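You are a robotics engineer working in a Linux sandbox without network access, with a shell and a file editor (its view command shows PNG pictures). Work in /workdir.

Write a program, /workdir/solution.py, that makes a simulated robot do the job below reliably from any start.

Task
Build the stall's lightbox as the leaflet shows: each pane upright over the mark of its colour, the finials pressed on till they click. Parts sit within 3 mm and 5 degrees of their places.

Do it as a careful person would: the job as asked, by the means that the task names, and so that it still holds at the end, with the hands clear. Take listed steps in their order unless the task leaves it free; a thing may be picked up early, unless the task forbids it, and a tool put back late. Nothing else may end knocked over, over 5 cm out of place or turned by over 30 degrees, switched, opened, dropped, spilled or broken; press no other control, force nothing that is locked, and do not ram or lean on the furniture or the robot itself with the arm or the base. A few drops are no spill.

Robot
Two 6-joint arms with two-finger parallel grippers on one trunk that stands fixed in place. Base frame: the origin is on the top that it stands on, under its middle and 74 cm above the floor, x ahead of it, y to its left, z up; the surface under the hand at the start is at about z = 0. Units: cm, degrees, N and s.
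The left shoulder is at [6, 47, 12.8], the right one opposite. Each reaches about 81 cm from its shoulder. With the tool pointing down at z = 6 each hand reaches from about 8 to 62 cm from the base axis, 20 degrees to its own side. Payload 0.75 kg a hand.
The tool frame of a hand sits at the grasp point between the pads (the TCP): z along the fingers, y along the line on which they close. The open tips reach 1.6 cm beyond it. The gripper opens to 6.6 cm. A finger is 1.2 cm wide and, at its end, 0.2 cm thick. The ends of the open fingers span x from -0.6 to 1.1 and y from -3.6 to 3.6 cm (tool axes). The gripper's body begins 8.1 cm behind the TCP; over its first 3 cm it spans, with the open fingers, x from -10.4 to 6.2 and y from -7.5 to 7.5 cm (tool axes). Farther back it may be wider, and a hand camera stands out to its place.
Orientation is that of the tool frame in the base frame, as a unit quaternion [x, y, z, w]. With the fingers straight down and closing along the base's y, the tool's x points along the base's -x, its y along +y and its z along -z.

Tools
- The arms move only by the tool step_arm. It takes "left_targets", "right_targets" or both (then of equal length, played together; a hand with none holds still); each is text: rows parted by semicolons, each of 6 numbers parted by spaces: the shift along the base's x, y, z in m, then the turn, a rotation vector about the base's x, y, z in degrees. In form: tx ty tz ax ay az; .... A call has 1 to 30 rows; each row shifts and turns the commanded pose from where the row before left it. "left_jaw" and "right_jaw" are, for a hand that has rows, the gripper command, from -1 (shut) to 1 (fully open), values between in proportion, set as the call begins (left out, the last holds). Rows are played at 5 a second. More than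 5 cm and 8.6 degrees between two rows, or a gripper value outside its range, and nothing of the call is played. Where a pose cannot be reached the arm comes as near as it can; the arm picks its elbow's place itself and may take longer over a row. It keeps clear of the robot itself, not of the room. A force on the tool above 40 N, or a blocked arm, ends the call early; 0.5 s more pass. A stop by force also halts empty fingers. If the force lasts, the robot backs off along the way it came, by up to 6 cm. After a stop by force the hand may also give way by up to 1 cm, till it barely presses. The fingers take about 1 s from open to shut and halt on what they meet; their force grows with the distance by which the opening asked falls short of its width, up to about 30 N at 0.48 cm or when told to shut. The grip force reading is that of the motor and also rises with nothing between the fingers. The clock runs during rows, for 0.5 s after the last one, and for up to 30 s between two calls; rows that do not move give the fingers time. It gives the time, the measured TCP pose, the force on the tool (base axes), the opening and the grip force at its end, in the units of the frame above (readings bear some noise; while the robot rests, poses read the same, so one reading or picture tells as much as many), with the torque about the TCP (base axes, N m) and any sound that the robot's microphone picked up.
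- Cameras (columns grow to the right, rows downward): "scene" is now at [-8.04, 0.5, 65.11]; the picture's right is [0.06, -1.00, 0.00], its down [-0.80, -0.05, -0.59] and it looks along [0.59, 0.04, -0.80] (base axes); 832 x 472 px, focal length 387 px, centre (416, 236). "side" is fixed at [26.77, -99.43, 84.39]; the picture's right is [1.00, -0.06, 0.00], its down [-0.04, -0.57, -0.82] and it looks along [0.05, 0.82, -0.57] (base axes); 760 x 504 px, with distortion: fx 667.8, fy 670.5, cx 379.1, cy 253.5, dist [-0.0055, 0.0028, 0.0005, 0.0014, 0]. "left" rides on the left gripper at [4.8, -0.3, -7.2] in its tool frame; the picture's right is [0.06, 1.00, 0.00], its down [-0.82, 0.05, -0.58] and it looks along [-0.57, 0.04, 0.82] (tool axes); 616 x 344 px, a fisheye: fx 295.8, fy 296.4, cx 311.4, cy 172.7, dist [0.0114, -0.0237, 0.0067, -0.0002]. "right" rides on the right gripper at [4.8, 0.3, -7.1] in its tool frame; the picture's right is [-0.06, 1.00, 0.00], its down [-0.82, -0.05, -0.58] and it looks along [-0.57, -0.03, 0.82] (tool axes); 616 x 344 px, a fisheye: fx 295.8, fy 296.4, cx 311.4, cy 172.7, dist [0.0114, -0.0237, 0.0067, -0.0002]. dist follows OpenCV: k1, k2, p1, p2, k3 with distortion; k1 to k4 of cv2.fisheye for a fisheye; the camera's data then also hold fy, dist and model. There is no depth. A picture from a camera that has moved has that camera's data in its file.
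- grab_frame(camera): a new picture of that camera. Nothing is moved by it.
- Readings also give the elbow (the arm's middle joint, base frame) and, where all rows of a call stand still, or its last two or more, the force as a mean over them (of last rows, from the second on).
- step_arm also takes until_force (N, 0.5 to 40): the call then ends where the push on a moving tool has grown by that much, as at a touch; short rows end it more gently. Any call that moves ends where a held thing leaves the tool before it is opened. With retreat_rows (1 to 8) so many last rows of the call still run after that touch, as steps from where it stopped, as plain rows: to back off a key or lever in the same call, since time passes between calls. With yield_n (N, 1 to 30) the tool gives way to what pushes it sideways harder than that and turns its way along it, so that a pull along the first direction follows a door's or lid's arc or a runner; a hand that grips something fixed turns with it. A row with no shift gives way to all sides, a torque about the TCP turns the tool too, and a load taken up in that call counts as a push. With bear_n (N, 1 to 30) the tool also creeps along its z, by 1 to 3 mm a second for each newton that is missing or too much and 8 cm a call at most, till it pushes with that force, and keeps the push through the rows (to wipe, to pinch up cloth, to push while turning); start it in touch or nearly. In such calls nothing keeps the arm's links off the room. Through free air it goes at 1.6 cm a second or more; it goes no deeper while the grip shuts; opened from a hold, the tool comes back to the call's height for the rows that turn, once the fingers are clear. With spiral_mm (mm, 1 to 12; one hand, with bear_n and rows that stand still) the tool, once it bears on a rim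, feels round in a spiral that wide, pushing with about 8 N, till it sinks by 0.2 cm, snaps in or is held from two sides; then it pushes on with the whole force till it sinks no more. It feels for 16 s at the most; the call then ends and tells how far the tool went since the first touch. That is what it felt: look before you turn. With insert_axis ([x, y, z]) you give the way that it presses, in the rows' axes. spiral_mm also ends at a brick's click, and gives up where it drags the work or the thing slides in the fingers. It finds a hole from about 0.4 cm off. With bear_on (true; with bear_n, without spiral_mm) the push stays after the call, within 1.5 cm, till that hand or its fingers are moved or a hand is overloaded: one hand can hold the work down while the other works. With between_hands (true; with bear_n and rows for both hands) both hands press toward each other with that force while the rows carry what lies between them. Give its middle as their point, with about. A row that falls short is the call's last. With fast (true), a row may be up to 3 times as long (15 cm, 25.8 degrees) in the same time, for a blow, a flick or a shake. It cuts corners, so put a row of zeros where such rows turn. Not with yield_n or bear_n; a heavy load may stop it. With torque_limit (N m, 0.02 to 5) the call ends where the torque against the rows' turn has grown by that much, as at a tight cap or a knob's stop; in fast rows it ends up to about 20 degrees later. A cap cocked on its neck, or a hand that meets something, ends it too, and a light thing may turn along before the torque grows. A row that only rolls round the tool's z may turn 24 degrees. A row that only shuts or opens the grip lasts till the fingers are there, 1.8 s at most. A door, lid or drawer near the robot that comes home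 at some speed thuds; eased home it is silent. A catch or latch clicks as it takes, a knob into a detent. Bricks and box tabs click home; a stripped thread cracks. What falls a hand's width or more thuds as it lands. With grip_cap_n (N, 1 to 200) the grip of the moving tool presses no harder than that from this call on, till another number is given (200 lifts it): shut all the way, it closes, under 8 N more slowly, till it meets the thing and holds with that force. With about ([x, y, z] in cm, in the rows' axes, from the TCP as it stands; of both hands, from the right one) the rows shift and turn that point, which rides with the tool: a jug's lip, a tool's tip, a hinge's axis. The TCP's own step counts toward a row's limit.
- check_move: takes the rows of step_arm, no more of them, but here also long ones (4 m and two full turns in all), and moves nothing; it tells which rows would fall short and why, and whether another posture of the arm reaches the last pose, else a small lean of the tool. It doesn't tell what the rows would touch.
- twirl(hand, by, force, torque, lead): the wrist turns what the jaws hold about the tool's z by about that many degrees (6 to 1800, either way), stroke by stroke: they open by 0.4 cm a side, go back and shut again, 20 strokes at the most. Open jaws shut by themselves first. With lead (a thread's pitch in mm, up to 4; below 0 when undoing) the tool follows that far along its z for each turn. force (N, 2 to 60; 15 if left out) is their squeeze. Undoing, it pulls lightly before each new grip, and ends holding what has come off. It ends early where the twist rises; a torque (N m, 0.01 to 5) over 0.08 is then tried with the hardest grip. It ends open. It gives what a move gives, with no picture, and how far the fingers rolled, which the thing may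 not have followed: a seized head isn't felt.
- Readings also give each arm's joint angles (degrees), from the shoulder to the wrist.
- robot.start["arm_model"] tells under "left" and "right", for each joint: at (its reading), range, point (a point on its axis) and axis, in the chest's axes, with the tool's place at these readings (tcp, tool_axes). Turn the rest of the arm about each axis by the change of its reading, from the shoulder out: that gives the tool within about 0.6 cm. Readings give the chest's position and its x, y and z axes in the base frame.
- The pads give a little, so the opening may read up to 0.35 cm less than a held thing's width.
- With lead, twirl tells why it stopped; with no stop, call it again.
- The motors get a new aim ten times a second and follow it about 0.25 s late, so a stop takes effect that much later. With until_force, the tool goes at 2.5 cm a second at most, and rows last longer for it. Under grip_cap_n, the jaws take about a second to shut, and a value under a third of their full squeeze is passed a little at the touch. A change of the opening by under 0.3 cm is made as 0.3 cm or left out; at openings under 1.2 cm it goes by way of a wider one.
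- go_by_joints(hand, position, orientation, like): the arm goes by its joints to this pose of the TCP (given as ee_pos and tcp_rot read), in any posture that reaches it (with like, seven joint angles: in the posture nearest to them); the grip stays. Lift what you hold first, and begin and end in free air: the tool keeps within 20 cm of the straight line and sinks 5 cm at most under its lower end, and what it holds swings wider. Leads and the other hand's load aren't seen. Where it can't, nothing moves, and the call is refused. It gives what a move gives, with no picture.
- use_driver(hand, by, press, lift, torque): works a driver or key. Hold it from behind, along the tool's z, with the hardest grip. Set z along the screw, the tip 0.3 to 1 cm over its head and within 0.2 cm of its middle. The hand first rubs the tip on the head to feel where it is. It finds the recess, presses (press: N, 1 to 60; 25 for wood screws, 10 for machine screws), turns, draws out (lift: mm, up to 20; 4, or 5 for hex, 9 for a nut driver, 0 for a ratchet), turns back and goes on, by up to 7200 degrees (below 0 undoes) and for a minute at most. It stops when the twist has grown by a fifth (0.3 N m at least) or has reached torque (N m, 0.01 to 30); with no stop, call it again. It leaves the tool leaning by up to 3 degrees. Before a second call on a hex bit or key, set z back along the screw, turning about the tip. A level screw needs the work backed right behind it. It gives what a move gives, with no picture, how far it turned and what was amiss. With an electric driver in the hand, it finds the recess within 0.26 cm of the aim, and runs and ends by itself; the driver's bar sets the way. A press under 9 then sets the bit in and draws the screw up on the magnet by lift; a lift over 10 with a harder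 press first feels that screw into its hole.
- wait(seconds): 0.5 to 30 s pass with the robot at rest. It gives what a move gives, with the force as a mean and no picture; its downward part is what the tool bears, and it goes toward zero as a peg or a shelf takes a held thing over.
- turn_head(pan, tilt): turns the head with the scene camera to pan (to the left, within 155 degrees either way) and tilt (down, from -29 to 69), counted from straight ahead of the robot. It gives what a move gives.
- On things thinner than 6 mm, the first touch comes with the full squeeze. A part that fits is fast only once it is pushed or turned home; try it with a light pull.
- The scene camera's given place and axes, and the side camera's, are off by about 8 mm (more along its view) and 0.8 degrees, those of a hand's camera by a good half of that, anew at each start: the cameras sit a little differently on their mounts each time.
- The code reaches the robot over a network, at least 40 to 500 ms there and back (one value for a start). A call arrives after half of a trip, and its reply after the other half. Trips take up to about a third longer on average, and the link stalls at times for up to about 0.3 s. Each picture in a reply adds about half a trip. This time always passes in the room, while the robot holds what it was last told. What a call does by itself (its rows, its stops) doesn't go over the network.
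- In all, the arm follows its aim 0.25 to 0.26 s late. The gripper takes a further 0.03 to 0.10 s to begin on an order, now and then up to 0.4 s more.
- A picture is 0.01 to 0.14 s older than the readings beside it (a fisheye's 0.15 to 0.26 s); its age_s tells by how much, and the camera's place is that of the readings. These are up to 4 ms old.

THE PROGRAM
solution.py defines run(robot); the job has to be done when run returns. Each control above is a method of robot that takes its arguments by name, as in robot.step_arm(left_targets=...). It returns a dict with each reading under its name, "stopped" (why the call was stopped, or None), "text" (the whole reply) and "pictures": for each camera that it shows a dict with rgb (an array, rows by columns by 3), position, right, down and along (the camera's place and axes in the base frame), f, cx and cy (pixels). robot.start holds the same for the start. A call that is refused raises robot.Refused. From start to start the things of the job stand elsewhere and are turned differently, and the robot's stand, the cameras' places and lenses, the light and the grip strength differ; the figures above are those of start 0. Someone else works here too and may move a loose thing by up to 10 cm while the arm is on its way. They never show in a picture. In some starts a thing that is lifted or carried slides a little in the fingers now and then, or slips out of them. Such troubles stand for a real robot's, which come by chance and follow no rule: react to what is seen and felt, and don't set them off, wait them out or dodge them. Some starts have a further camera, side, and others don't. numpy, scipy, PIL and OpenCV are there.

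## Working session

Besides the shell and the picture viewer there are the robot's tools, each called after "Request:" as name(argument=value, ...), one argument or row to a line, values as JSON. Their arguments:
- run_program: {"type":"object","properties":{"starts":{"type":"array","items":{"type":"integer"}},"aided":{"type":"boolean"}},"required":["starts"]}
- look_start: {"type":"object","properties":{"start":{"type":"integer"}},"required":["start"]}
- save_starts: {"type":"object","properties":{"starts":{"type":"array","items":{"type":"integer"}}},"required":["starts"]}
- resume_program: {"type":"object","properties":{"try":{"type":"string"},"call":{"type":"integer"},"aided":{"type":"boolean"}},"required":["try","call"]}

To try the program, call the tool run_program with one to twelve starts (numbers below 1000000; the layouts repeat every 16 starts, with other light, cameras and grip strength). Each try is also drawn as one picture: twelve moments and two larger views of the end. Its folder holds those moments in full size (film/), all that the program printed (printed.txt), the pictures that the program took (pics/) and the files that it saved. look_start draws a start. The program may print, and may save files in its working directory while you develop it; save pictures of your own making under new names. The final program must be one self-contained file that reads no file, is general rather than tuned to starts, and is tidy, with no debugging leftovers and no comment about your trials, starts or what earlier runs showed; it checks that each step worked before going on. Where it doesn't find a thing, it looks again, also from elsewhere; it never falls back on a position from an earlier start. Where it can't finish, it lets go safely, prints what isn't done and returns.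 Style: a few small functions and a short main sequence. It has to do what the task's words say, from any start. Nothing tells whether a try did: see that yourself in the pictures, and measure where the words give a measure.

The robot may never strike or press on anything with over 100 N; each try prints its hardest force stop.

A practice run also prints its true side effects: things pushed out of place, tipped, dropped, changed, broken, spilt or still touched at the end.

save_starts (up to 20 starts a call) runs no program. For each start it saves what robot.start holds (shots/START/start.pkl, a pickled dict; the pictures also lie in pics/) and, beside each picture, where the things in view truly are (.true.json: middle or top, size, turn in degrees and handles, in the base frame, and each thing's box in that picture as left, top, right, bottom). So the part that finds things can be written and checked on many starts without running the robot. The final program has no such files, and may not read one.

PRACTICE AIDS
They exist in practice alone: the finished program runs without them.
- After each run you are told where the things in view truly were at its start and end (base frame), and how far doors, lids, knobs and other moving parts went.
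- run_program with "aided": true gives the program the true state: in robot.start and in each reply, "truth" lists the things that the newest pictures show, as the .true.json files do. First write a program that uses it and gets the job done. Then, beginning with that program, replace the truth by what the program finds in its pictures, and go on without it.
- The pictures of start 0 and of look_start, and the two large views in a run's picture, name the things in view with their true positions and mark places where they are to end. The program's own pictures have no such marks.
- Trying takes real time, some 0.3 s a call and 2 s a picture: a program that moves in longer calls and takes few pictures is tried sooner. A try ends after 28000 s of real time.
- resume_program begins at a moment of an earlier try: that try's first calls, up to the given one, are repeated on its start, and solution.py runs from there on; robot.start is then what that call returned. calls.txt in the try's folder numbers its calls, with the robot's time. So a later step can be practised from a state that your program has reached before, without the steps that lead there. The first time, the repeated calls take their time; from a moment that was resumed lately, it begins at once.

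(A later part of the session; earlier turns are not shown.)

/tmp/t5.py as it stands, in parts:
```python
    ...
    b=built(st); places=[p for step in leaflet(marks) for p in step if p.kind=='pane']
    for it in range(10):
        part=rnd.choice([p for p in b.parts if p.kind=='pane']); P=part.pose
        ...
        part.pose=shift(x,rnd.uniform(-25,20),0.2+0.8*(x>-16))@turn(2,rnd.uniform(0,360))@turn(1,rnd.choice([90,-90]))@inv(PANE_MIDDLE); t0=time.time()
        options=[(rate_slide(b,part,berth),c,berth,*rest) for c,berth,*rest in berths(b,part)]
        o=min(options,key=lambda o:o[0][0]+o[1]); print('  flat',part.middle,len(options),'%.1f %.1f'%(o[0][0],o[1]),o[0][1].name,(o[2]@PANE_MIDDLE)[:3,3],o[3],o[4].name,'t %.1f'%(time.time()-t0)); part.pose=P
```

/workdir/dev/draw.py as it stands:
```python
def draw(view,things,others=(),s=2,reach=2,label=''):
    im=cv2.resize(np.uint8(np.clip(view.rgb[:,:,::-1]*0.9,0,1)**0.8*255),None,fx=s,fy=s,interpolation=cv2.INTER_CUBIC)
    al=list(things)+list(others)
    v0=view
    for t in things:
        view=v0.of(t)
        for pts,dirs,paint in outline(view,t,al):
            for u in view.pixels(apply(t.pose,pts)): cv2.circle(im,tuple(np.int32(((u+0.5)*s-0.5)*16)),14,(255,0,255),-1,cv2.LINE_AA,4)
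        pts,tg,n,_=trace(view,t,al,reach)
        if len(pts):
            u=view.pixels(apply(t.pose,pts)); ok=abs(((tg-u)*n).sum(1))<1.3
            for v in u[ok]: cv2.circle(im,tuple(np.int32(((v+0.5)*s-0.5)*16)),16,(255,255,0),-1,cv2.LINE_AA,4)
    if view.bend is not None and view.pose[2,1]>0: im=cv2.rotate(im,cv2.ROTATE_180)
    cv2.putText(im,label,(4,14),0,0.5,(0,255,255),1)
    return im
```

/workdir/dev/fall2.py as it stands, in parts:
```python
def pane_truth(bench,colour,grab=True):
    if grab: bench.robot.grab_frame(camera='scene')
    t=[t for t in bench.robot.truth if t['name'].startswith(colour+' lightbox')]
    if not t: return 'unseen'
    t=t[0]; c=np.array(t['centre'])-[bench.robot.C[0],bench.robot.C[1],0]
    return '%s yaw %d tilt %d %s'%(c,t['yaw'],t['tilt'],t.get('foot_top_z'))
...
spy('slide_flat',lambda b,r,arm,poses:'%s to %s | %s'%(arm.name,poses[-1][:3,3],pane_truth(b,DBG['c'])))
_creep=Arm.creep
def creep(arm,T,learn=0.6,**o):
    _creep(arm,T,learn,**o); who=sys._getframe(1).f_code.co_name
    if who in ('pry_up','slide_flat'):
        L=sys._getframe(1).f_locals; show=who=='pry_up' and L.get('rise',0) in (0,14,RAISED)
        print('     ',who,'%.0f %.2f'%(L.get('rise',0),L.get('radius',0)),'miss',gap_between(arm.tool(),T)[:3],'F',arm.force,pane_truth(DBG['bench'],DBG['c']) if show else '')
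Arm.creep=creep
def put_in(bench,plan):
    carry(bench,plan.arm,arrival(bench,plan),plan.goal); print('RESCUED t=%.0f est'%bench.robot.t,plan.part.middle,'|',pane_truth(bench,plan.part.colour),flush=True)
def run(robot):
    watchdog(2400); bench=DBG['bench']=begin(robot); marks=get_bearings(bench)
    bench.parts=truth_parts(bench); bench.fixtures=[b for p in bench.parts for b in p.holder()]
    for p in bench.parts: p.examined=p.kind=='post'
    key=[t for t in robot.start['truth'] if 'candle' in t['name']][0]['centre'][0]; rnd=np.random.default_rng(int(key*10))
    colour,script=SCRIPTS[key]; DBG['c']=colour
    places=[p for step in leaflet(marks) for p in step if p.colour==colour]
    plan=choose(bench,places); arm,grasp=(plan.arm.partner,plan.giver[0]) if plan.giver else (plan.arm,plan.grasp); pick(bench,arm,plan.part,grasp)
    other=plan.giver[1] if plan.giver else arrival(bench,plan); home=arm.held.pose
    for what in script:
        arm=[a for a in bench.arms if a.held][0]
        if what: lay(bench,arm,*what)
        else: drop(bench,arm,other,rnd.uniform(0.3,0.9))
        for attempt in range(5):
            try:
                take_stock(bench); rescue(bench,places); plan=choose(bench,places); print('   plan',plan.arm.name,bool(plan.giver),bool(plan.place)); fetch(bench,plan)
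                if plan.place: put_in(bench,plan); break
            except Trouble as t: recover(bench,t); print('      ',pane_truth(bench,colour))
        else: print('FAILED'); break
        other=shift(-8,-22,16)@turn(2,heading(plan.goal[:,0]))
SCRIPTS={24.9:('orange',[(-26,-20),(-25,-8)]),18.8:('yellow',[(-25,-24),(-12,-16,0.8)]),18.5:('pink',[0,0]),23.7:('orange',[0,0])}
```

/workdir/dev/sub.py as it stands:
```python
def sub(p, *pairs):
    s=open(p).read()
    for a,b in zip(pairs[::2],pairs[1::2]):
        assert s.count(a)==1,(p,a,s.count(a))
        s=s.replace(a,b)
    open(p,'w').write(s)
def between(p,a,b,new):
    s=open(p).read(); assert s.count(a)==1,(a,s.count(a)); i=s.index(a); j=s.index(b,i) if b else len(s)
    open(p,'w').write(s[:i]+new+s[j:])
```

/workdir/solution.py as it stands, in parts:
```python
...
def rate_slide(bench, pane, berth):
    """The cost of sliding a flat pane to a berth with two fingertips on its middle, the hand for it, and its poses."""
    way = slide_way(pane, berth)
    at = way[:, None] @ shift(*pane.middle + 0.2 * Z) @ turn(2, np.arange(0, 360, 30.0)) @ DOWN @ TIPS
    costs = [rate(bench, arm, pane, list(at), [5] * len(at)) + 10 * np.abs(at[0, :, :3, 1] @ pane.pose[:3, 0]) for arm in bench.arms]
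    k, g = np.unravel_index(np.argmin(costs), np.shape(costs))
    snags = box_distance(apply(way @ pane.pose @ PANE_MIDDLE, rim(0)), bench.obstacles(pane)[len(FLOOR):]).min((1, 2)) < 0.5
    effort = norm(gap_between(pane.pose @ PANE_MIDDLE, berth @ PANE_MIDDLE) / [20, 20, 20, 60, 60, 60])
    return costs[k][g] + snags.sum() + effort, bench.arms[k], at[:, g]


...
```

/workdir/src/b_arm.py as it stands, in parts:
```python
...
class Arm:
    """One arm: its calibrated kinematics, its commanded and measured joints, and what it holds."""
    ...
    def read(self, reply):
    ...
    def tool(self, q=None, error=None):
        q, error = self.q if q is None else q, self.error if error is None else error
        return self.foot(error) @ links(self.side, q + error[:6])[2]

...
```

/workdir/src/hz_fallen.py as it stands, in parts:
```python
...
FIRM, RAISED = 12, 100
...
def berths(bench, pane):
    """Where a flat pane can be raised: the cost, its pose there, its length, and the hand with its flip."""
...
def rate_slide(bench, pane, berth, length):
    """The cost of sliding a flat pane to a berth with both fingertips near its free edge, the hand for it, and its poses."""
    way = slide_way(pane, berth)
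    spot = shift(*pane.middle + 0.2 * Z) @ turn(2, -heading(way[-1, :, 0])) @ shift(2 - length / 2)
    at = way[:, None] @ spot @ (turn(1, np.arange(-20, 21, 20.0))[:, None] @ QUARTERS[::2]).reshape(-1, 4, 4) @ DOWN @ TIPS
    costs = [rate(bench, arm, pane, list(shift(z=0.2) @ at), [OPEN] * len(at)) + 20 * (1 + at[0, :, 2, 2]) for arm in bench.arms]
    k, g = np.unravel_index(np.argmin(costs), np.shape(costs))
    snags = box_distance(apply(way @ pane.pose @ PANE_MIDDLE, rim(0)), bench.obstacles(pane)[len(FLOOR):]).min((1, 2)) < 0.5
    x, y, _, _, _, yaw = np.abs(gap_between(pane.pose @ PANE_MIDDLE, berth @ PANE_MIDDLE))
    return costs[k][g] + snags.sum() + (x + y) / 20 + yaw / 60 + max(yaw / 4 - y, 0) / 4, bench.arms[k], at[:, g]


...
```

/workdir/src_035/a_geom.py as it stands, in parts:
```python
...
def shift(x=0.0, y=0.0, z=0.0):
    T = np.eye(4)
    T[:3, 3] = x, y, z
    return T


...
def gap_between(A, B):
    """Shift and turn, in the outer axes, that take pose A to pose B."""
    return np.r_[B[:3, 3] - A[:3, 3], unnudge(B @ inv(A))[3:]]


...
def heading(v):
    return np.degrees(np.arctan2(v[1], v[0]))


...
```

```bash
cd /workdir; cat > /tmp/ed.py <<'EOF'
exec(open('/workdir/dev/sub.py').read())
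sub('src/hz_fallen.py','list(shift(z=0.2) @ at)','list(at)')
between('dev/fall2.py','_creep=Arm.creep','def put_in(','''_creep=Arm.creep
def creep(arm,T,learn=0.6,**o):
    _creep(arm,T,learn,**o); f=sys._getframe(1); f=f.f_back if f.f_code.co_name=='lean_on' else f; who=f.f_code.co_name
    if who in ('pry_up','slide_flat'):
        L=f.f_locals; r=L.get('rise',-1); show=who=='pry_up' and r in (0,13,RAISED) or who=='slide_flat' and L.get('share')==1 and any(np.allclose(L['end'],L['poses'][k]) for k in (3,7))
        print('     ',who,'%.0f r %.2f d %.2f'%(r,L.get('radius',0),L.get('depth',0)),'miss',gap_between(arm.tool(),T),'F',arm.force,'T',arm.robot.last[arm.name+'_torque'],'dq',arm.aim-arm.q,'yaw %.0f'%heading(arm.tool()[:,1]),pane_truth(DBG['bench'],DBG['c']) if show else '')
Arm.creep=creep
''')
sub('dev/fall2.py','for attempt in range(5)','for attempt in range(3)')
between('dev/fall2.py','SCRIPTS={',None,"SCRIPTS={24.9:('orange',[(-26,-20)]),18.8:('yellow',[(-12,-16,0.8)]),18.5:('pink',[(-25,12)]),23.7:('orange',[(-25,-8)])}\n")
sub('/tmp/t5.py','for it in range(10)','for it in range(0)','options=[(rate_slide(b,part,berth),c,berth,*rest) for c,berth,*rest in berths(b,part)]','options=[(rate_slide(b,part,berth,rest[0]),c,berth,*rest) for c,berth,*rest in berths(b,part)]')
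EOF
python3 /tmp/ed.py; dev/mk.sh; time python3 /tmp/t5.py; dev/mk.sh dev/draw.py dev/dbg.py dev/fall2.py
```

```text
[[  0.     0.87   0.5  -25.41]
 [  1.     0.    -0.    -0.35]
 [ -0.     0.5   -0.87   2.39]
 [  0.     0.     0.     1.  ]]
0.1643538475036621
  flat [-24.    17.77   0.2 ] 30 2.0 0.5 left [-21.   26.    0.2] 10.0 left t 0.4
  flat [-12.    -5.95   1.  ] 26 4.8 0.9 right [-22.25 -22.     0.2 ] 12.5 right t 0.4
  flat [-24.    -0.27   0.2 ] 30 3.1 0.5 left [-22.25  22.     0.2 ] 12.5 left t 0.4
  flat [-26.   -10.16   0.2 ] 26 4.0 0.4 left [-21.   22.    0.2] 10.0 left t 0.4
  flat [-12.    -4.59   1.  ] 26 6.1 0.9 right [-22.25 -22.     0.2 ] 12.5 right t 0.3
  flat [-26.  -13.2   0.2] 30 1.8 0.7 right [-21.  -30.    0.2] 10.0 right t 0.4
  flat [-12.    -3.17   1.  ] 24 inf 1.0 left [-22.25 -26.     0.2 ] 12.5 right t 0.3
  flat [-12.    -0.64   1.  ] 24 5.3 0.3 left [-21.   26.    0.2] 10.0 left t 0.3
  flat [-12.    18.65   1.  ] 28 1.1 0.5 left [-22.25  22.     0.2 ] 12.5 left t 0.4
  flat [-24.     9.95   0.2 ] 24 2.3 0.4 left [-21.   22.    0.2] 10.0 left t 0.5
  flat [-26.   -23.22   0.2 ] 24 1.1 0.9 right [-22.25 -18.     0.2 ] 12.5 right t 0.3
  flat [-24.     3.86   0.2 ] 24 3.0 0.3 left [-21.   26.    0.2] 10.0 left t 0.4
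  flat [-24.  -13.3   0.2] 10 3.7 0.9 right [-22.25 -30.     0.2 ] 12.5 right t 0.3
  flat [-26.     8.89   0.2 ] 10 7.1 1.3 left [-21.   18.    0.2] 10.0 left t 0.3
  flat [-26.     5.75   0.2 ] 10 3.9 1.3 left [-21.   18.    0.2] 10.0 left t 0.3
  flat [-24.   -16.39   0.2 ] 10 3.0 0.9 right [-22.25 -30.     0.2 ] 12.5 right t 0.3
  flat [-26.    13.76   0.2 ] 10 3.7 0.9 left [-22.25  18.     0.2 ] 12.5 left t 0.3
  flat [-24.   -24.68   0.2 ] 14 1.7 0.5 right [-21.  -34.    0.2] 10.0 right t 0.3
real	0m6.998s
user	0m7.026s
sys	0m0.084s
```

Request:
run_program(
  starts=[0,3,4,5],
  aided=true,
)

```text
start 0: the program ran to its end; ended at 360 s after 172 calls; force stops 1, the hardest at 43 N; side effects: none; picture: runs/041_start0/film.png
truly, at the start (base frame, cm): green lightbox pane middle [46.5, -30.5, 7.1], turned -90.0 degrees; orange lightbox pane middle [35.0, -30.5, 7.1], turned -90.0 degrees; yellow lightbox pane middle [35.0, -17.0, 7.1], turned -90.0 degrees; pink lightbox pane middle [46.5, -17.0, 7.1], turned -90.0 degrees; grooved post middle [45.3, 35.0, 9.0], turned -180.0 degrees; grooved post middle [45.3, 29.0, 9.0], turned 90.0 degrees; grooved post middle [45.3, 23.0, 9.0], turned -180.0 degrees; grooved post middle [45.3, 17.0, 9.0], turned 90.0 degrees; battery candle middle [24.9, -13.4, 4.2], turned -102.0 degrees; lightbox roof middle [32.4, 33.0, 3.5], turned 78.0 degrees; brass finial middle [30.4, -8.9, 1.6], turned 132.0 degrees; brass finial middle [22.4, 9.6, 1.6], turned 58.0 degrees; brass finial middle [28.8, -21.8, 1.6], turned 16.0 degrees; brass finial middle [30.0, -27.1, 1.6], turned -136.0 degrees; lightbox plinth middle [36.8, 2.0, 2.8], turned -90.0 degrees; lightbox board middle [36.8, 2.0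, 1.5], turned -90.0 degrees
truly, at the end (base frame, cm): green lightbox pane middle [46.5, -30.5, 7.1], turned -90.0 degrees; orange lightbox pane middle [12.3, -27.0, 0.2], turned -91.0 degrees; yellow lightbox pane middle [35.0, -17.0, 7.1], turned -90.0 degrees; pink lightbox pane middle [46.5, -17.0, 7.1], turned -90.0 degrees; grooved post middle [45.3, 35.0, 9.0], turned -180.0 degrees; grooved post middle [45.3, 29.0, 9.0], turned 90.0 degrees; grooved post middle [45.3, 23.0, 9.0], turned -180.0 degrees; grooved post middle [45.3, 17.0, 9.0], turned 90.0 degrees; battery candle middle [24.9, -13.4, 4.2], turned -102.0 degrees; lightbox roof middle [32.4, 33.0, 3.5], turned 78.0 degrees; brass finial middle [30.5, -8.9, 1.6], turned 132.0 degrees; brass finial middle [22.4, 9.6, 1.6], turned 58.0 degrees; brass finial middle [28.9, -21.8, 1.6], turned 16.0 degrees; brass finial middle [30.0, -27.1, 1.6], turned -136.0 degrees; orange t-shirt middle [33.7, -50.8, 3.2], its own corners (two of the hem, then the upper outer ends) [[33.3, -42.9, 0.1], [34.1, -50.1, 0.1], [23.9, -55.7, 0.1], [41.4, -45.3, 0.1]], the middle of its top edge [31.4, -59.2, 0.5], 20% lying open; lightbox plinth middle [36.8, 2.0, 2.8], turned -90.0 degrees
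 1.13 miss [ 0.35 -0.16  0.57 -0.34 -1.79 -0.7 ] F [-11.3  -2.4   5.3] T [0.01, 0.26, -0.01] dq [-0.64  0.56 -0.1  -3.34 -1.92  2.05] yaw -179 
      pry_up 42 r 12.20 d 1.12 miss [-0.58 -0.19  0.52 -0.81 -0.1   0.42] F [-1.1 -1.4 -0.7] T [0.01, -0.01, -0.08] dq [ 0.6   0.54  0.08 -1.46 -1.49  1.04] yaw 180 
      pry_up 49 r 11.42 d 1.30 miss [-0.51  0.02  1.28  0.23 -0.75  0.41] F [-1.1 -0.8 -0.2] T [0.02, -0.07, 0.02] dq [ 0.73  0.77 -0.24 -1.38 -1.58  1.05] yaw 180 
Setback: the orange pane has slipped off the fingertip.
   #146 t=308  ['heard: thud']
       [-22.7 -28.9   0.2] yaw -90 tilt 90 [0.0, 0.4]
   find #151 orange pane 1.24 [-22.42 -28.85   0.14] [-0.   -0.01  1.  ]
   find_foot #155 [-22.38 -28.91  -0.03] up [1. 0. 0.] | [-22.7 -28.9   0.2] yaw -90 tilt 90 [0.0, 0.4]
   scoop #155 False
      slide_flat -1 r 0.00 d 0.50 miss [ 0.04  0.15 -0.33  0.07 -0.11 -0.22] F [-1.4 -9.9 31.2] T [-0.32, 0.17, -0.01] dq [-0.22  3.69 -0.25  0.61 -1.83 -0.76] yaw 90 
      slide_flat -1 r 0.00 d 0.50 miss [-0.49 -0.09  0.01 -0.07  0.71 -0.08] F [ 5.4 -8.4 26. ] T [-0.56, 0.09, 0.14] dq [ 0.54  3.   -0.21  1.43 -1.97 -0.66] yaw 90 
      slide_flat -1 r 0.00 d 0.20 miss [-0.27 -0.17 -0.07 -0.33  0.48 -0.32] F [2.9 2.6 6.7] T [-0.23, 0.02, 0.08] dq [ 0.15  1.84  0.11  1.41 -1.01 -0.56] yaw 91 
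      slide_flat -1 r 0.00 d 0.33 miss [-0.36 -0.21 -0.01 -0.51  0.25 -0.55] F [1.9 1.3 6. ] T [-0.26, 0.0, 0.1] dq [ 0.57  1.99  0.17  1.1  -1.1   0.31] yaw 91 [-24.2 -28.5   0.2] yaw -90 tilt 90 [0.0, 0.4]
      slide_flat -1 r 0.00 d 0.48 miss [-0.2  -0.46  0.   -1.06  0.27 -0.61] F [2.1 3.1 7.1] T [-0.17, -0.01, 0.15] dq [ 0.09  2.23  0.34  1.04 -0.95 -0.07] yaw 91 
      slide_flat -1 r 0.00 d 0.61 miss [-0.15 -0.73 -0.04 -1.51  0.28 -0.56] F [ 2.7  3.7 11.6] T [-0.39, 0.04, 0.17] dq [-0.1   2.37  0.69  0.98 -0.99 -0.26] yaw 91 
      slide_flat -1 r 0.00 d 0.62 miss [-0.07 -0.6   0.   -1.63  0.05  0.05] F [0.2 2.9 6.9] T [-0.15, 0.01, -0.02] dq [-0.45  2.69  0.37  0.58 -0.9  -0.57] yaw 90 [-24.5 -29.2   0.2] yaw -91 tilt 90 [0.0, 0.4]
   #168 t=353 stopped in row 4 (right hand): the force on the tool passed its limit at 43 N (the readings are from after the stop); the commanded pose is now the measured one []
Setback: the right arm was stopped: stopped in row 4 (right hand): the force on the tool passed its limit at 43 N (the readings are from after the stop); the commanded pose is now the measured one.
       [-24.5 -29.    0.2] yaw -91 tilt 90 [0.0, 0.4]
FAILED

start 3: the program ran to its end; ended at 427 s after 244 calls; force stops 0; side effects: none; picture: runs/041_start3/film.png
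truly, at the start (base frame, cm): green lightbox pane middle [46.5, -30.5, 7.1], turned -90.0 degrees; orange lightbox pane middle [35.0, -30.5, 7.1], turned -90.0 degrees; yellow lightbox pane middle [35.0, -17.0, 7.1], turned -90.0 degrees; pink lightbox pane middle [46.5, -17.0, 7.1], turned -90.0 degrees; grooved post middle [45.3, 35.0, 9.0], turned -180.0 degrees; grooved post middle [45.3, 29.0, 9.0], turned 90.0 degrees; grooved post middle [45.3, 23.0, 9.0], turned -180.0 degrees; grooved post middle [45.3, 17.0, 9.0], turned 90.0 degrees; battery candle middle [18.8, 21.1, 3.4], turned 165.0 degrees; lightbox roof middle [30.8, 31.0, 3.5], turned -90.0 degrees; brass finial middle [26.4, 6.4, 1.6], turned -106.0 degrees; brass finial middle [26.4, -0.3, 1.6], turned -149.0 degrees; brass finial middle [29.6, -33.4, 1.6], turned -76.0 degrees; brass finial middle [25.2, -26.2, 1.6], turned -170.0 degrees; lightbox plinth middle [36.8, 2.0, 2.8], turned -90.0 degrees; lightbox board middle [36.8, 2.0, 1.5], turned -90.0 degrees
truly, at the end (base frame, cm): green lightbox pane middle [46.6, -30.5, 7.1], turned -90.0 degrees; orange lightbox pane middle [35.1, -30.5, 7.1], turned -90.0 degrees; yellow lightbox pane middle [20.1, -19.3, 0.9], turned -1.0 degrees; pink lightbox pane middle [46.6, -17.0, 7.1], turned -90.0 degrees; grooved post middle [45.3, 35.0, 9.0], turned -180.0 degrees; grooved post middle [45.3, 29.0, 9.0], turned 90.0 degrees; grooved post middle [45.4, 23.0, 9.0], turned -180.0 degrees; grooved post middle [45.4, 17.0, 9.0], turned 90.0 degrees; battery candle middle [18.8, 21.1, 3.4], turned 165.0 degrees; lightbox roof middle [30.8, 31.0, 3.5], turned -90.0 degrees; brass finial middle [26.5, 6.4, 1.6], turned -106.0 degrees; brass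 finial middle [26.5, -0.3, 1.6], turned -149.0 degrees; brass finial middle [29.7, -33.4, 1.6], turned -76.0 degrees; brass finial middle [30.1, -28.2, 1.6], turned 162.0 degrees; lightbox plinth middle [36.9, 2.0, 2.8], turned -90.0 degrees; lightbox board middle [36.9, 2.0, 1.5], turned -90.0 degrees
 0.19, -0.01] dq [-1.78  0.13 -0.51 -2.57 -0.8   1.25] yaw -179 
      pry_up 35 r 9.89 d 1.30 miss [ 0.39 -0.25  0.64  0.05 -1.59 -0.92] F [-9.1 -2.1  3.3] T [-0.03, 0.23, -0.03] dq [-1.77 -0.04 -0.15 -2.48 -1.67  1.07] yaw -179 
      pry_up 42 r 9.93 d 1.30 miss [ 0.46 -0.24  0.66 -0.53 -1.63 -0.7 ] F [-8.2 -1.1  3.2] T [-0.05, 0.14, 0.0] dq [-1.51  0.33 -0.53 -2.49 -1.42  0.92] yaw -179 
      pry_up 49 r 9.91 d 1.30 miss [ 0.87 -0.31  1.02  0.28 -2.14 -1.11] F [-11.1  -3.9   7.2] T [-0.07, 0.2, -0.03] dq [-1.96  0.86 -0.32 -2.38 -1.98  0.6 ] yaw -179 
      pry_up 56 r 9.88 d 1.28 miss [ 1.07 -0.34  0.95  0.14 -2.35 -1.17] F [-10.6  -4.2  10.1] T [-0.1, 0.24, 0.0] dq [-1.91  0.99 -0.37 -2.36 -2.28  0.49] yaw -179 
      pry_up 64 r 9.87 d 1.23 miss [ 1.2  -0.39  0.88  0.36 -2.79 -0.96] F [-10.8  -5.5  12.6] T [-0.09, 0.31, 0.09] dq [-1.75  0.69 -0.08 -2.33 -2.88  0.14] yaw -179 
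      pry_up 71 r 9.83 d 1.12 miss [ 1.1  -0.44  0.6  -0.32 -2.54 -0.94] F [-9.9 -4.9 16. ] T [-0.11, 0.35, 0.09] dq [-1.34  0.98 -0.07 -2.23 -2.78  0.39] yaw -179 
      pry_up 78 r 9.79 d 0.96 miss [ 0.97 -0.45  0.36 -0.53 -2.19 -0.23] F [-6.4 -5.  17.5] T [-0.07, 0.37, 0.08] dq [-0.98  1.12 -0.08 -2.05 -2.56 -0.13] yaw -179 
      pry_up 86 r 9.77 d 0.80 miss [ 0.53 -0.44  0.13 -0.75 -1.65  0.51] F [-4.4 -3.4 20. ] T [-0.05, 0.39, 0.07] dq [-0.36  1.05  0.24 -2.   -2.32 -0.41] yaw 180 
      pry_up 93 r 9.76 d 0.60 miss [ 0.3  -0.42  0.04 -0.93 -1.24  0.93] F [-2.2 -0.9 11.4] T [-0.05, 0.23, -0.12] dq [-0.05  0.95  0.18 -1.91 -1.79 -0.48] yaw 180 
      pry_up 100 r 9.76 d 0.61 miss [ 0.19 -0.42  0.01 -0.83 -0.86  1.37] F [ 0.2 -0.3 13.4] T [-0.08, 0.28, -0.05] dq [ 0.05  1.03  0.19 -1.89 -1.55 -0.92] yaw 179 [-15.4 -21.1   5. ] yaw 0 tilt 90 [0.0, 10.0]
      pry_up 100 r 9.76 d 0.58 miss [ 0.05 -0.1   0.22  0.2  -0.77  0.69] F [ 0.2 -0.6 -1.2] T [0.07, -0.02, 0.0] dq [ 0.43 -1.16 -0.17 -0.9  -1.08 -0.38] yaw 179 [-14.4 -21.2   4.4] yaw -1 tilt 90 [0.0, 8.8]
      pry_up 100 r 9.76 d 0.58 miss [ 0.1  -0.1   0.27  0.42 -1.02  0.81] F [ 2.4  1.8 -1. ] T [0.01, 0.03, 0.05] dq [ 0.61 -1.29  0.68 -0.83 -1.4  -0.16] yaw 179 [-15.6 -21.2   4.5] yaw -1 tilt 90 [0.0, 9.0]
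      pry_up 100 r 9.76 d 0.58 miss [ 0.09 -0.06  0.08  0.22 -0.86  0.43] F [2.3 2.4 0.1] T [-0.03, 0.01, 0.03] dq [ 0.81 -0.95  1.13 -1.21 -1.91  0.89] yaw 180 [-16.7 -21.3   0.9] yaw -1 tilt 90 [0.0, 1.8]
Setback: the yellow pane is not in the fingers.
       [-16.7 -21.3   0.9] yaw -1 tilt 90 [0.0, 1.8]
FAILED

start 4: the program ran to its end; ended at 288 s after 167 calls; force stops 0; side effects: none; picture: runs/041_start4/film.png
truly, at the start (base frame, cm): green lightbox pane middle [46.5, -20.5, 7.1], turned -90.0 degrees; orange lightbox pane middle [35.0, -20.5, 7.1], turned -90.0 degrees; yellow lightbox pane middle [35.0, -7.0, 7.1], turned -90.0 degrees; pink lightbox pane middle [46.5, -7.0, 7.1], turned -90.0 degrees; grooved post middle [45.3, 45.0, 9.0], turned 180.0 degrees; grooved post middle [45.3, 39.0, 9.0], turned 90.0 degrees; grooved post middle [45.3, 33.0, 9.0], turned 180.0 degrees; grooved post middle [45.3, 27.0, 9.0], turned 90.0 degrees; battery candle middle [18.5, 10.6, 3.4], turned -64.0 degrees; lightbox roof middle [30.7, 38.8, 3.5], turned 91.0 degrees; brass finial middle [22.9, -0.8, 1.6], turned -179.0 degrees; brass finial middle [18.4, 19.8, 0.8], turned 42.0 degrees; brass finial middle [20.8, -14.7, 1.6], turned 175.0 degrees; brass finial middle [32.1, -24.4, 1.6], turned 172.0 degrees; lightbox plinth middle [36.8, 12.0, 2.8], turned -90.0 degrees; lightbox board middle [36.8, 12.0, 1.5], turned -90.0 degrees
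truly, at the end (base frame, cm): green lightbox pane middle [46.5, -20.5, 7.1], turned -90.0 degrees; orange lightbox pane middle [35.0, -20.5, 7.1], turned -90.0 degrees; yellow lightbox pane middle [35.0, -7.0, 7.1], turned -90.0 degrees; pink lightbox pane middle [14.0, 28.8, 0.2], turned -90.0 degrees; grooved post middle [45.4, 45.0, 9.0], turned 180.0 degrees; grooved post middle [45.4, 39.0, 9.0], turned 90.0 degrees; grooved post middle [45.4, 33.0, 9.0], turned 180.0 degrees; grooved post middle [45.3, 27.0, 9.0], turned 90.0 degrees; battery candle middle [18.5, 10.6, 3.4], turned -64.0 degrees; lightbox roof middle [30.8, 38.8, 3.5], turned 91.0 degrees; brass finial middle [22.9, -0.8, 1.6], turned -179.0 degrees; brass finial middle [18.4, 19.8, 0.8], turned 42.0 degrees; brass finial middle [20.9, -14.7, 1.6], turned 175.0 degrees; brass finial middle [32.1, -24.4, 1.6], turned 172.0 degrees; orange t-shirt middle [33.7, -40.8, 3.2], its own corners (two of the hem, then the upper outer ends) [[33.3, -32.9, 0.1], [34.1, -40.1, 0.1], [23.9, -45.7, 0.1], [41.4, -35.3, 0.1]], the middle of its top edge [31.4, -49.2, 0.5], 20% lying open; lightbox plinth middle [36.8, 12.0, 2.8], turned -90.0 degrees
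s [ 0.1  -0.02  0.04 -0.37  0.26  0.1 ] F [-2.4  1.6  7.3] T [0.06, 0.11, 0.04] dq [-2.87  1.47  1.15 -0.45 -3.67 -0.27] yaw -0 
      pry_up -1 r 13.06 d 0.90 miss [-0.04  0.06 -0.08  0.26 -0.08  0.24] F [-0.8 -1.4 -1.9] T [0.01, 0.0, 0.05] dq [-2.6   0.94  0.96 -0.3  -3.44  0.06] yaw -0 
      pry_up -1 r 12.53 d 0.90 miss [ 0.33  0.07  0.07  0.18 -0.24  0.56] F [-7.3  3.7 17.2] T [0.14, 0.33, 0.01] dq [-3.47  2.    0.92 -0.49 -3.2  -0.3 ] yaw -0 
      pry_up -1 r 12.00 d 0.90 miss [ 0.52  0.34  0.04  0.76 -0.98  0.53] F [-6.4 -4.7 -1.1] T [-0.04, 0.13, 0.08] dq [-3.29  0.97  1.12 -0.95 -2.61  0.04] yaw -0 
      pry_up 0 r 12.56 d 0.90 miss [-0.04  0.38  0.06  0.72 -0.98  0.69] F [-11.4   2.9  12.9] T [0.2, 0.36, 0.04] dq [-3.61  2.11  0.69 -1.2  -2.61  0.  ] yaw -0 [-22.4  16.8   0.2] yaw -92 tilt 90 [0.0, 0.4]
      pry_up 3 r 12.54 d 0.92 miss [-0.23  0.69  0.01  1.63 -1.03  0.68] F [-7.7 -2.2 -1.9] T [-0.14, 0.14, 0.01] dq [-3.74  0.98  0.44 -0.05 -1.96 -0.87] yaw -0 
      pry_up 7 r 12.35 d 1.03 miss [-0.06  0.75  0.    1.9  -1.17  0.91] F [-9.2 -3.3 -1.1] T [-0.15, 0.17, 0.01] dq [-4.5   1.21  0.48 -0.1  -2.01 -1.43] yaw -0 
      pry_up 13 r 12.33 d 1.10 miss [-0.06  0.73  0.08  1.81 -1.33  0.71] F [-11.1  -3.7   0.4] T [-0.11, 0.16, 0.04] dq [-4.52  1.26  0.55 -0.2  -2.09 -1.68] yaw -0 [-22.1  16.6   1.6] yaw -90 tilt 103 [0.0, 3.2]
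      pry_up 20 r 12.30 d 1.13 miss [ 0.04  0.71  0.18  1.99 -1.32  0.68] F [-10.3  -3.5   1.4] T [-0.09, 0.2, 0.05] dq [-4.73  1.53  0.39 -0.02 -1.9  -2.23] yaw -0 
      pry_up 28 r 12.32 d 1.17 miss [ 0.1   0.68  0.31  2.07 -1.54  0.38] F [-9.9 -3.3  4.1] T [-0.08, 0.23, 0.07] dq [-4.43  1.74  0.24 -0.32 -1.74 -2.26] yaw -0 
      pry_up 35 r 12.32 d 1.21 miss [ 0.2   0.66  0.47  1.8  -1.63  0.32] F [-11.2  -3.3   6. ] T [-0.04, 0.23, 0.1] dq [-4.3   1.67  0.2  -0.42 -1.8  -2.3 ] yaw -0 
      pry_up 42 r 12.28 d 1.19 miss [ 0.48  0.6   0.89  1.11 -2.47  0.54] F [-13.9  -1.9   8.1] T [0.0, 0.25, 0.1] dq [-3.89  2.28 -0.07 -1.06 -1.75 -1.52] yaw -1 
      pry_up 49 r 12.17 d 1.10 miss [-0.25  0.09  1.05  0.38 -1.22 -0.31] F [-2.1  0.4 -0.7] T [-0.03, 0.01, 0.04] dq [-2.14  2.32 -0.35  0.55 -1.53 -1.44] yaw 0 
      pry_up 56 r 11.27 d 1.30 miss [-0.41 -0.1   1.4   0.16 -0.84 -0.31] F [-1.   1.2  0.3] T [0.01, -0.01, 0.01] dq [-1.64  2.46 -0.77  1.01 -1.14 -1.19] yaw 0 
Setback: the pink pane has slipped off the fingertip.
   #166 t=288  ['heard: thud']
       [-22.8  16.8   0.2] yaw -90 tilt 90 [0.0, 0.4]
FAILED

start 5: the program ran to its end; ended at 313 s after 188 calls; force stops 0; side effects: none; picture: runs/041_start5/film.png
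truly, at the start (base frame, cm): green lightbox pane middle [46.5, -25.5, 7.1], turned -90.0 degrees; orange lightbox pane middle [35.0, -25.5, 7.1], turned -90.0 degrees; yellow lightbox pane middle [35.0, -12.0, 7.1], turned -90.0 degrees; pink lightbox pane middle [46.5, -12.0, 7.1], turned -90.0 degrees; grooved post middle [45.3, 40.0, 9.0], turned -180.0 degrees; grooved post middle [45.3, 34.0, 9.0], turned 90.0 degrees; grooved post middle [45.3, 28.0, 9.0], turned -180.0 degrees; grooved post middle [45.3, 22.0, 9.0], turned 90.0 degrees; battery candle middle [23.7, 1.0, 4.2], turned -124.0 degrees; lightbox roof middle [31.7, 33.0, 3.5], turned 32.0 degrees; brass finial middle [31.2, -6.7, 1.6], turned -105.0 degrees; brass finial middle [18.1, 0.6, 0.8], turned -13.0 degrees; brass finial middle [30.3, -23.8, 1.6], turned -52.0 degrees; brass finial middle [25.3, -20.6, 1.6], turned -149.0 degrees; lightbox plinth middle [36.8, 7.0, 2.8], turned -90.0 degrees; lightbox board middle [36.8, 7.0, 1.5], turned -90.0 degrees
truly, at the end (base frame, cm): green lightbox pane middle [46.5, -25.5, 7.1], turned -90.0 degrees; orange lightbox pane middle [19.6, 20.3, 0.8], turned 180.0 degrees; yellow lightbox pane middle [35.0, -12.0, 7.1], turned -90.0 degrees; pink lightbox pane middle [46.5, -12.0, 7.1], turned -90.0 degrees; grooved post middle [45.3, 40.0, 9.0], turned -180.0 degrees; grooved post middle [45.3, 34.0, 9.0], turned 90.0 degrees; grooved post middle [45.3, 28.0, 9.0], turned -180.0 degrees; grooved post middle [45.3, 22.0, 9.0], turned 90.0 degrees; battery candle middle [23.7, 1.0, 4.2], turned -124.0 degrees; lightbox roof middle [31.7, 33.0, 3.5], turned 32.0 degrees; brass finial middle [31.3, -6.7, 1.6], turned -105.0 degrees; brass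 finial middle [19.9, 1.0, 0.8], turned 178.0 degrees; brass finial middle [30.3, -23.8, 1.6], turned -52.0 degrees; brass finial middle [25.3, -20.6, 1.6], turned -149.0 degrees; lightbox plinth middle [36.8, 7.0, 2.8], turned -90.0 degrees; orange t-shirt middle [33.7, -45.8, 3.2], its own corners (two of the hem, then the upper outer ends) [[33.3, -37.9, 0.1], [34.1, -45.1, 0.1], [23.9, -50.7, 0.1], [41.4, -40.3, 0.1]], the middle of its top edge [31.4, -54.2, 0.5], 20% lying open
3  2.1] T [-0.04, 0.19, 0.07] dq [-1.75  0.96 -0.25 -3.06 -2.01  1.77] yaw -1 
      pry_up 35 r 9.96 d 1.30 miss [ 0.41  0.25  0.75  0.19 -1.54  0.85] F [-10.3   3.    3.2] T [0.01, 0.19, 0.01] dq [-1.67  0.7  -0.18 -3.03 -2.4   1.6 ] yaw -1 
      pry_up 42 r 9.96 d 1.30 miss [ 0.53  0.23  0.72  0.75 -1.43  0.83] F [-9.8  2.6  4.8] T [0.07, 0.19, 0.02] dq [-1.57  1.14 -0.54 -2.77 -2.27  1.26] yaw -1 
      pry_up 49 r 9.96 d 1.30 miss [ 0.98  0.33  1.14 -0.11 -2.2   1.01] F [-11.9   4.1   7.6] T [0.07, 0.26, -0.02] dq [-1.93  1.45 -0.31 -2.85 -2.82  0.84] yaw -1 
      pry_up 56 r 9.92 d 1.26 miss [ 1.23  0.38  1.13  0.02 -2.33  1.18] F [-11.4   5.5  11.3] T [0.1, 0.3, -0.06] dq [-2.02  1.47 -0.44 -2.69 -2.95  0.6 ] yaw -1 
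      pry_up 64 r 9.89 d 1.17 miss [ 1.41  0.42  1.   -0.09 -2.34  0.98] F [-11.6   4.9  14.7] T [0.08, 0.35, -0.05] dq [-2.04  1.47 -0.42 -2.37 -3.2  -0.02] yaw -1 
      pry_up 71 r 9.86 d 1.01 miss [ 1.25  0.48  0.63  0.35 -2.28  0.7 ] F [-10.1   5.9  16. ] T [0.07, 0.38, -0.04] dq [-1.47  1.55 -0.16 -2.28 -3.41  0.01] yaw -1 
      pry_up 78 r 9.86 d 0.85 miss [ 0.87  0.5   0.34  0.67 -1.94  0.08] F [-5.5  5.3 16.2] T [0.08, 0.37, -0.08] dq [-0.77  1.47  0.17 -2.06 -3.37 -0.16] yaw -0 
      pry_up 86 r 9.82 d 0.73 miss [ 0.5   0.5   0.14  1.22 -1.29 -0.66] F [-2.6  1.5 16.7] T [0.07, 0.36, 0.02] dq [-0.18  1.67  0.12 -2.19 -2.76 -0.29] yaw -0 
      pry_up 93 r 9.77 d 0.60 miss [ 0.37  0.5   0.05  1.02 -1.04 -0.88] F [-1.3  0.3 14.7] T [0.05, 0.33, 0.1] dq [-0.09  1.46  0.28 -2.04 -2.66 -0.63] yaw 0 
      pry_up 100 r 9.74 d 0.54 miss [ 0.17  0.5  -0.01  1.14 -0.86 -1.56] F [ 0.1 -0.5 16.1] T [0.06, 0.32, 0.03] dq [ 0.24  1.43  0.22 -2.17 -2.31 -0.92] yaw 1 [-15.4  13.2   5. ] yaw -180 tilt 90 [0.0, 9.9]
      pry_up 100 r 9.74 d 0.44 miss [ 0.05  0.19  0.19  0.16 -0.6  -0.72] F [ 0.1  0.3 -1.6] T [-0.04, -0.03, -0.01] dq [ 0.69 -0.66 -0.08 -1.06 -1.84 -0.13] yaw 1 [-14.3  13.3   4.4] yaw -180 tilt 90 [0.0, 8.9]
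      pry_up 100 r 9.74 d 0.44 miss [ 0.18  0.12  0.37 -0.26 -0.56 -0.62] F [ 2.  -1.4  0. ] T [0.0, 0.02, -0.02] dq [ 0.53 -0.69  0.49 -0.82 -1.87 -0.15] yaw 1 [-15.6  13.3   4.5] yaw -179 tilt 90 [0.0, 9.0]
      pry_up 100 r 9.74 d 0.44 miss [ 0.11  0.02  0.22  0.23 -0.63 -0.4 ] F [ 1.5 -1.1 -0.4] T [0.0, 0.02, -0.04] dq [ 1.07 -0.23  0.85 -1.48 -2.35  1.41] yaw 0 [-17.2  13.3   0.8] yaw 180 tilt 90 [0.0, 1.7]
Setback: the orange pane is not in the fingers.
       [-17.2  13.3   0.8] yaw 180 tilt 90 [0.0, 1.7]
FAILED
```

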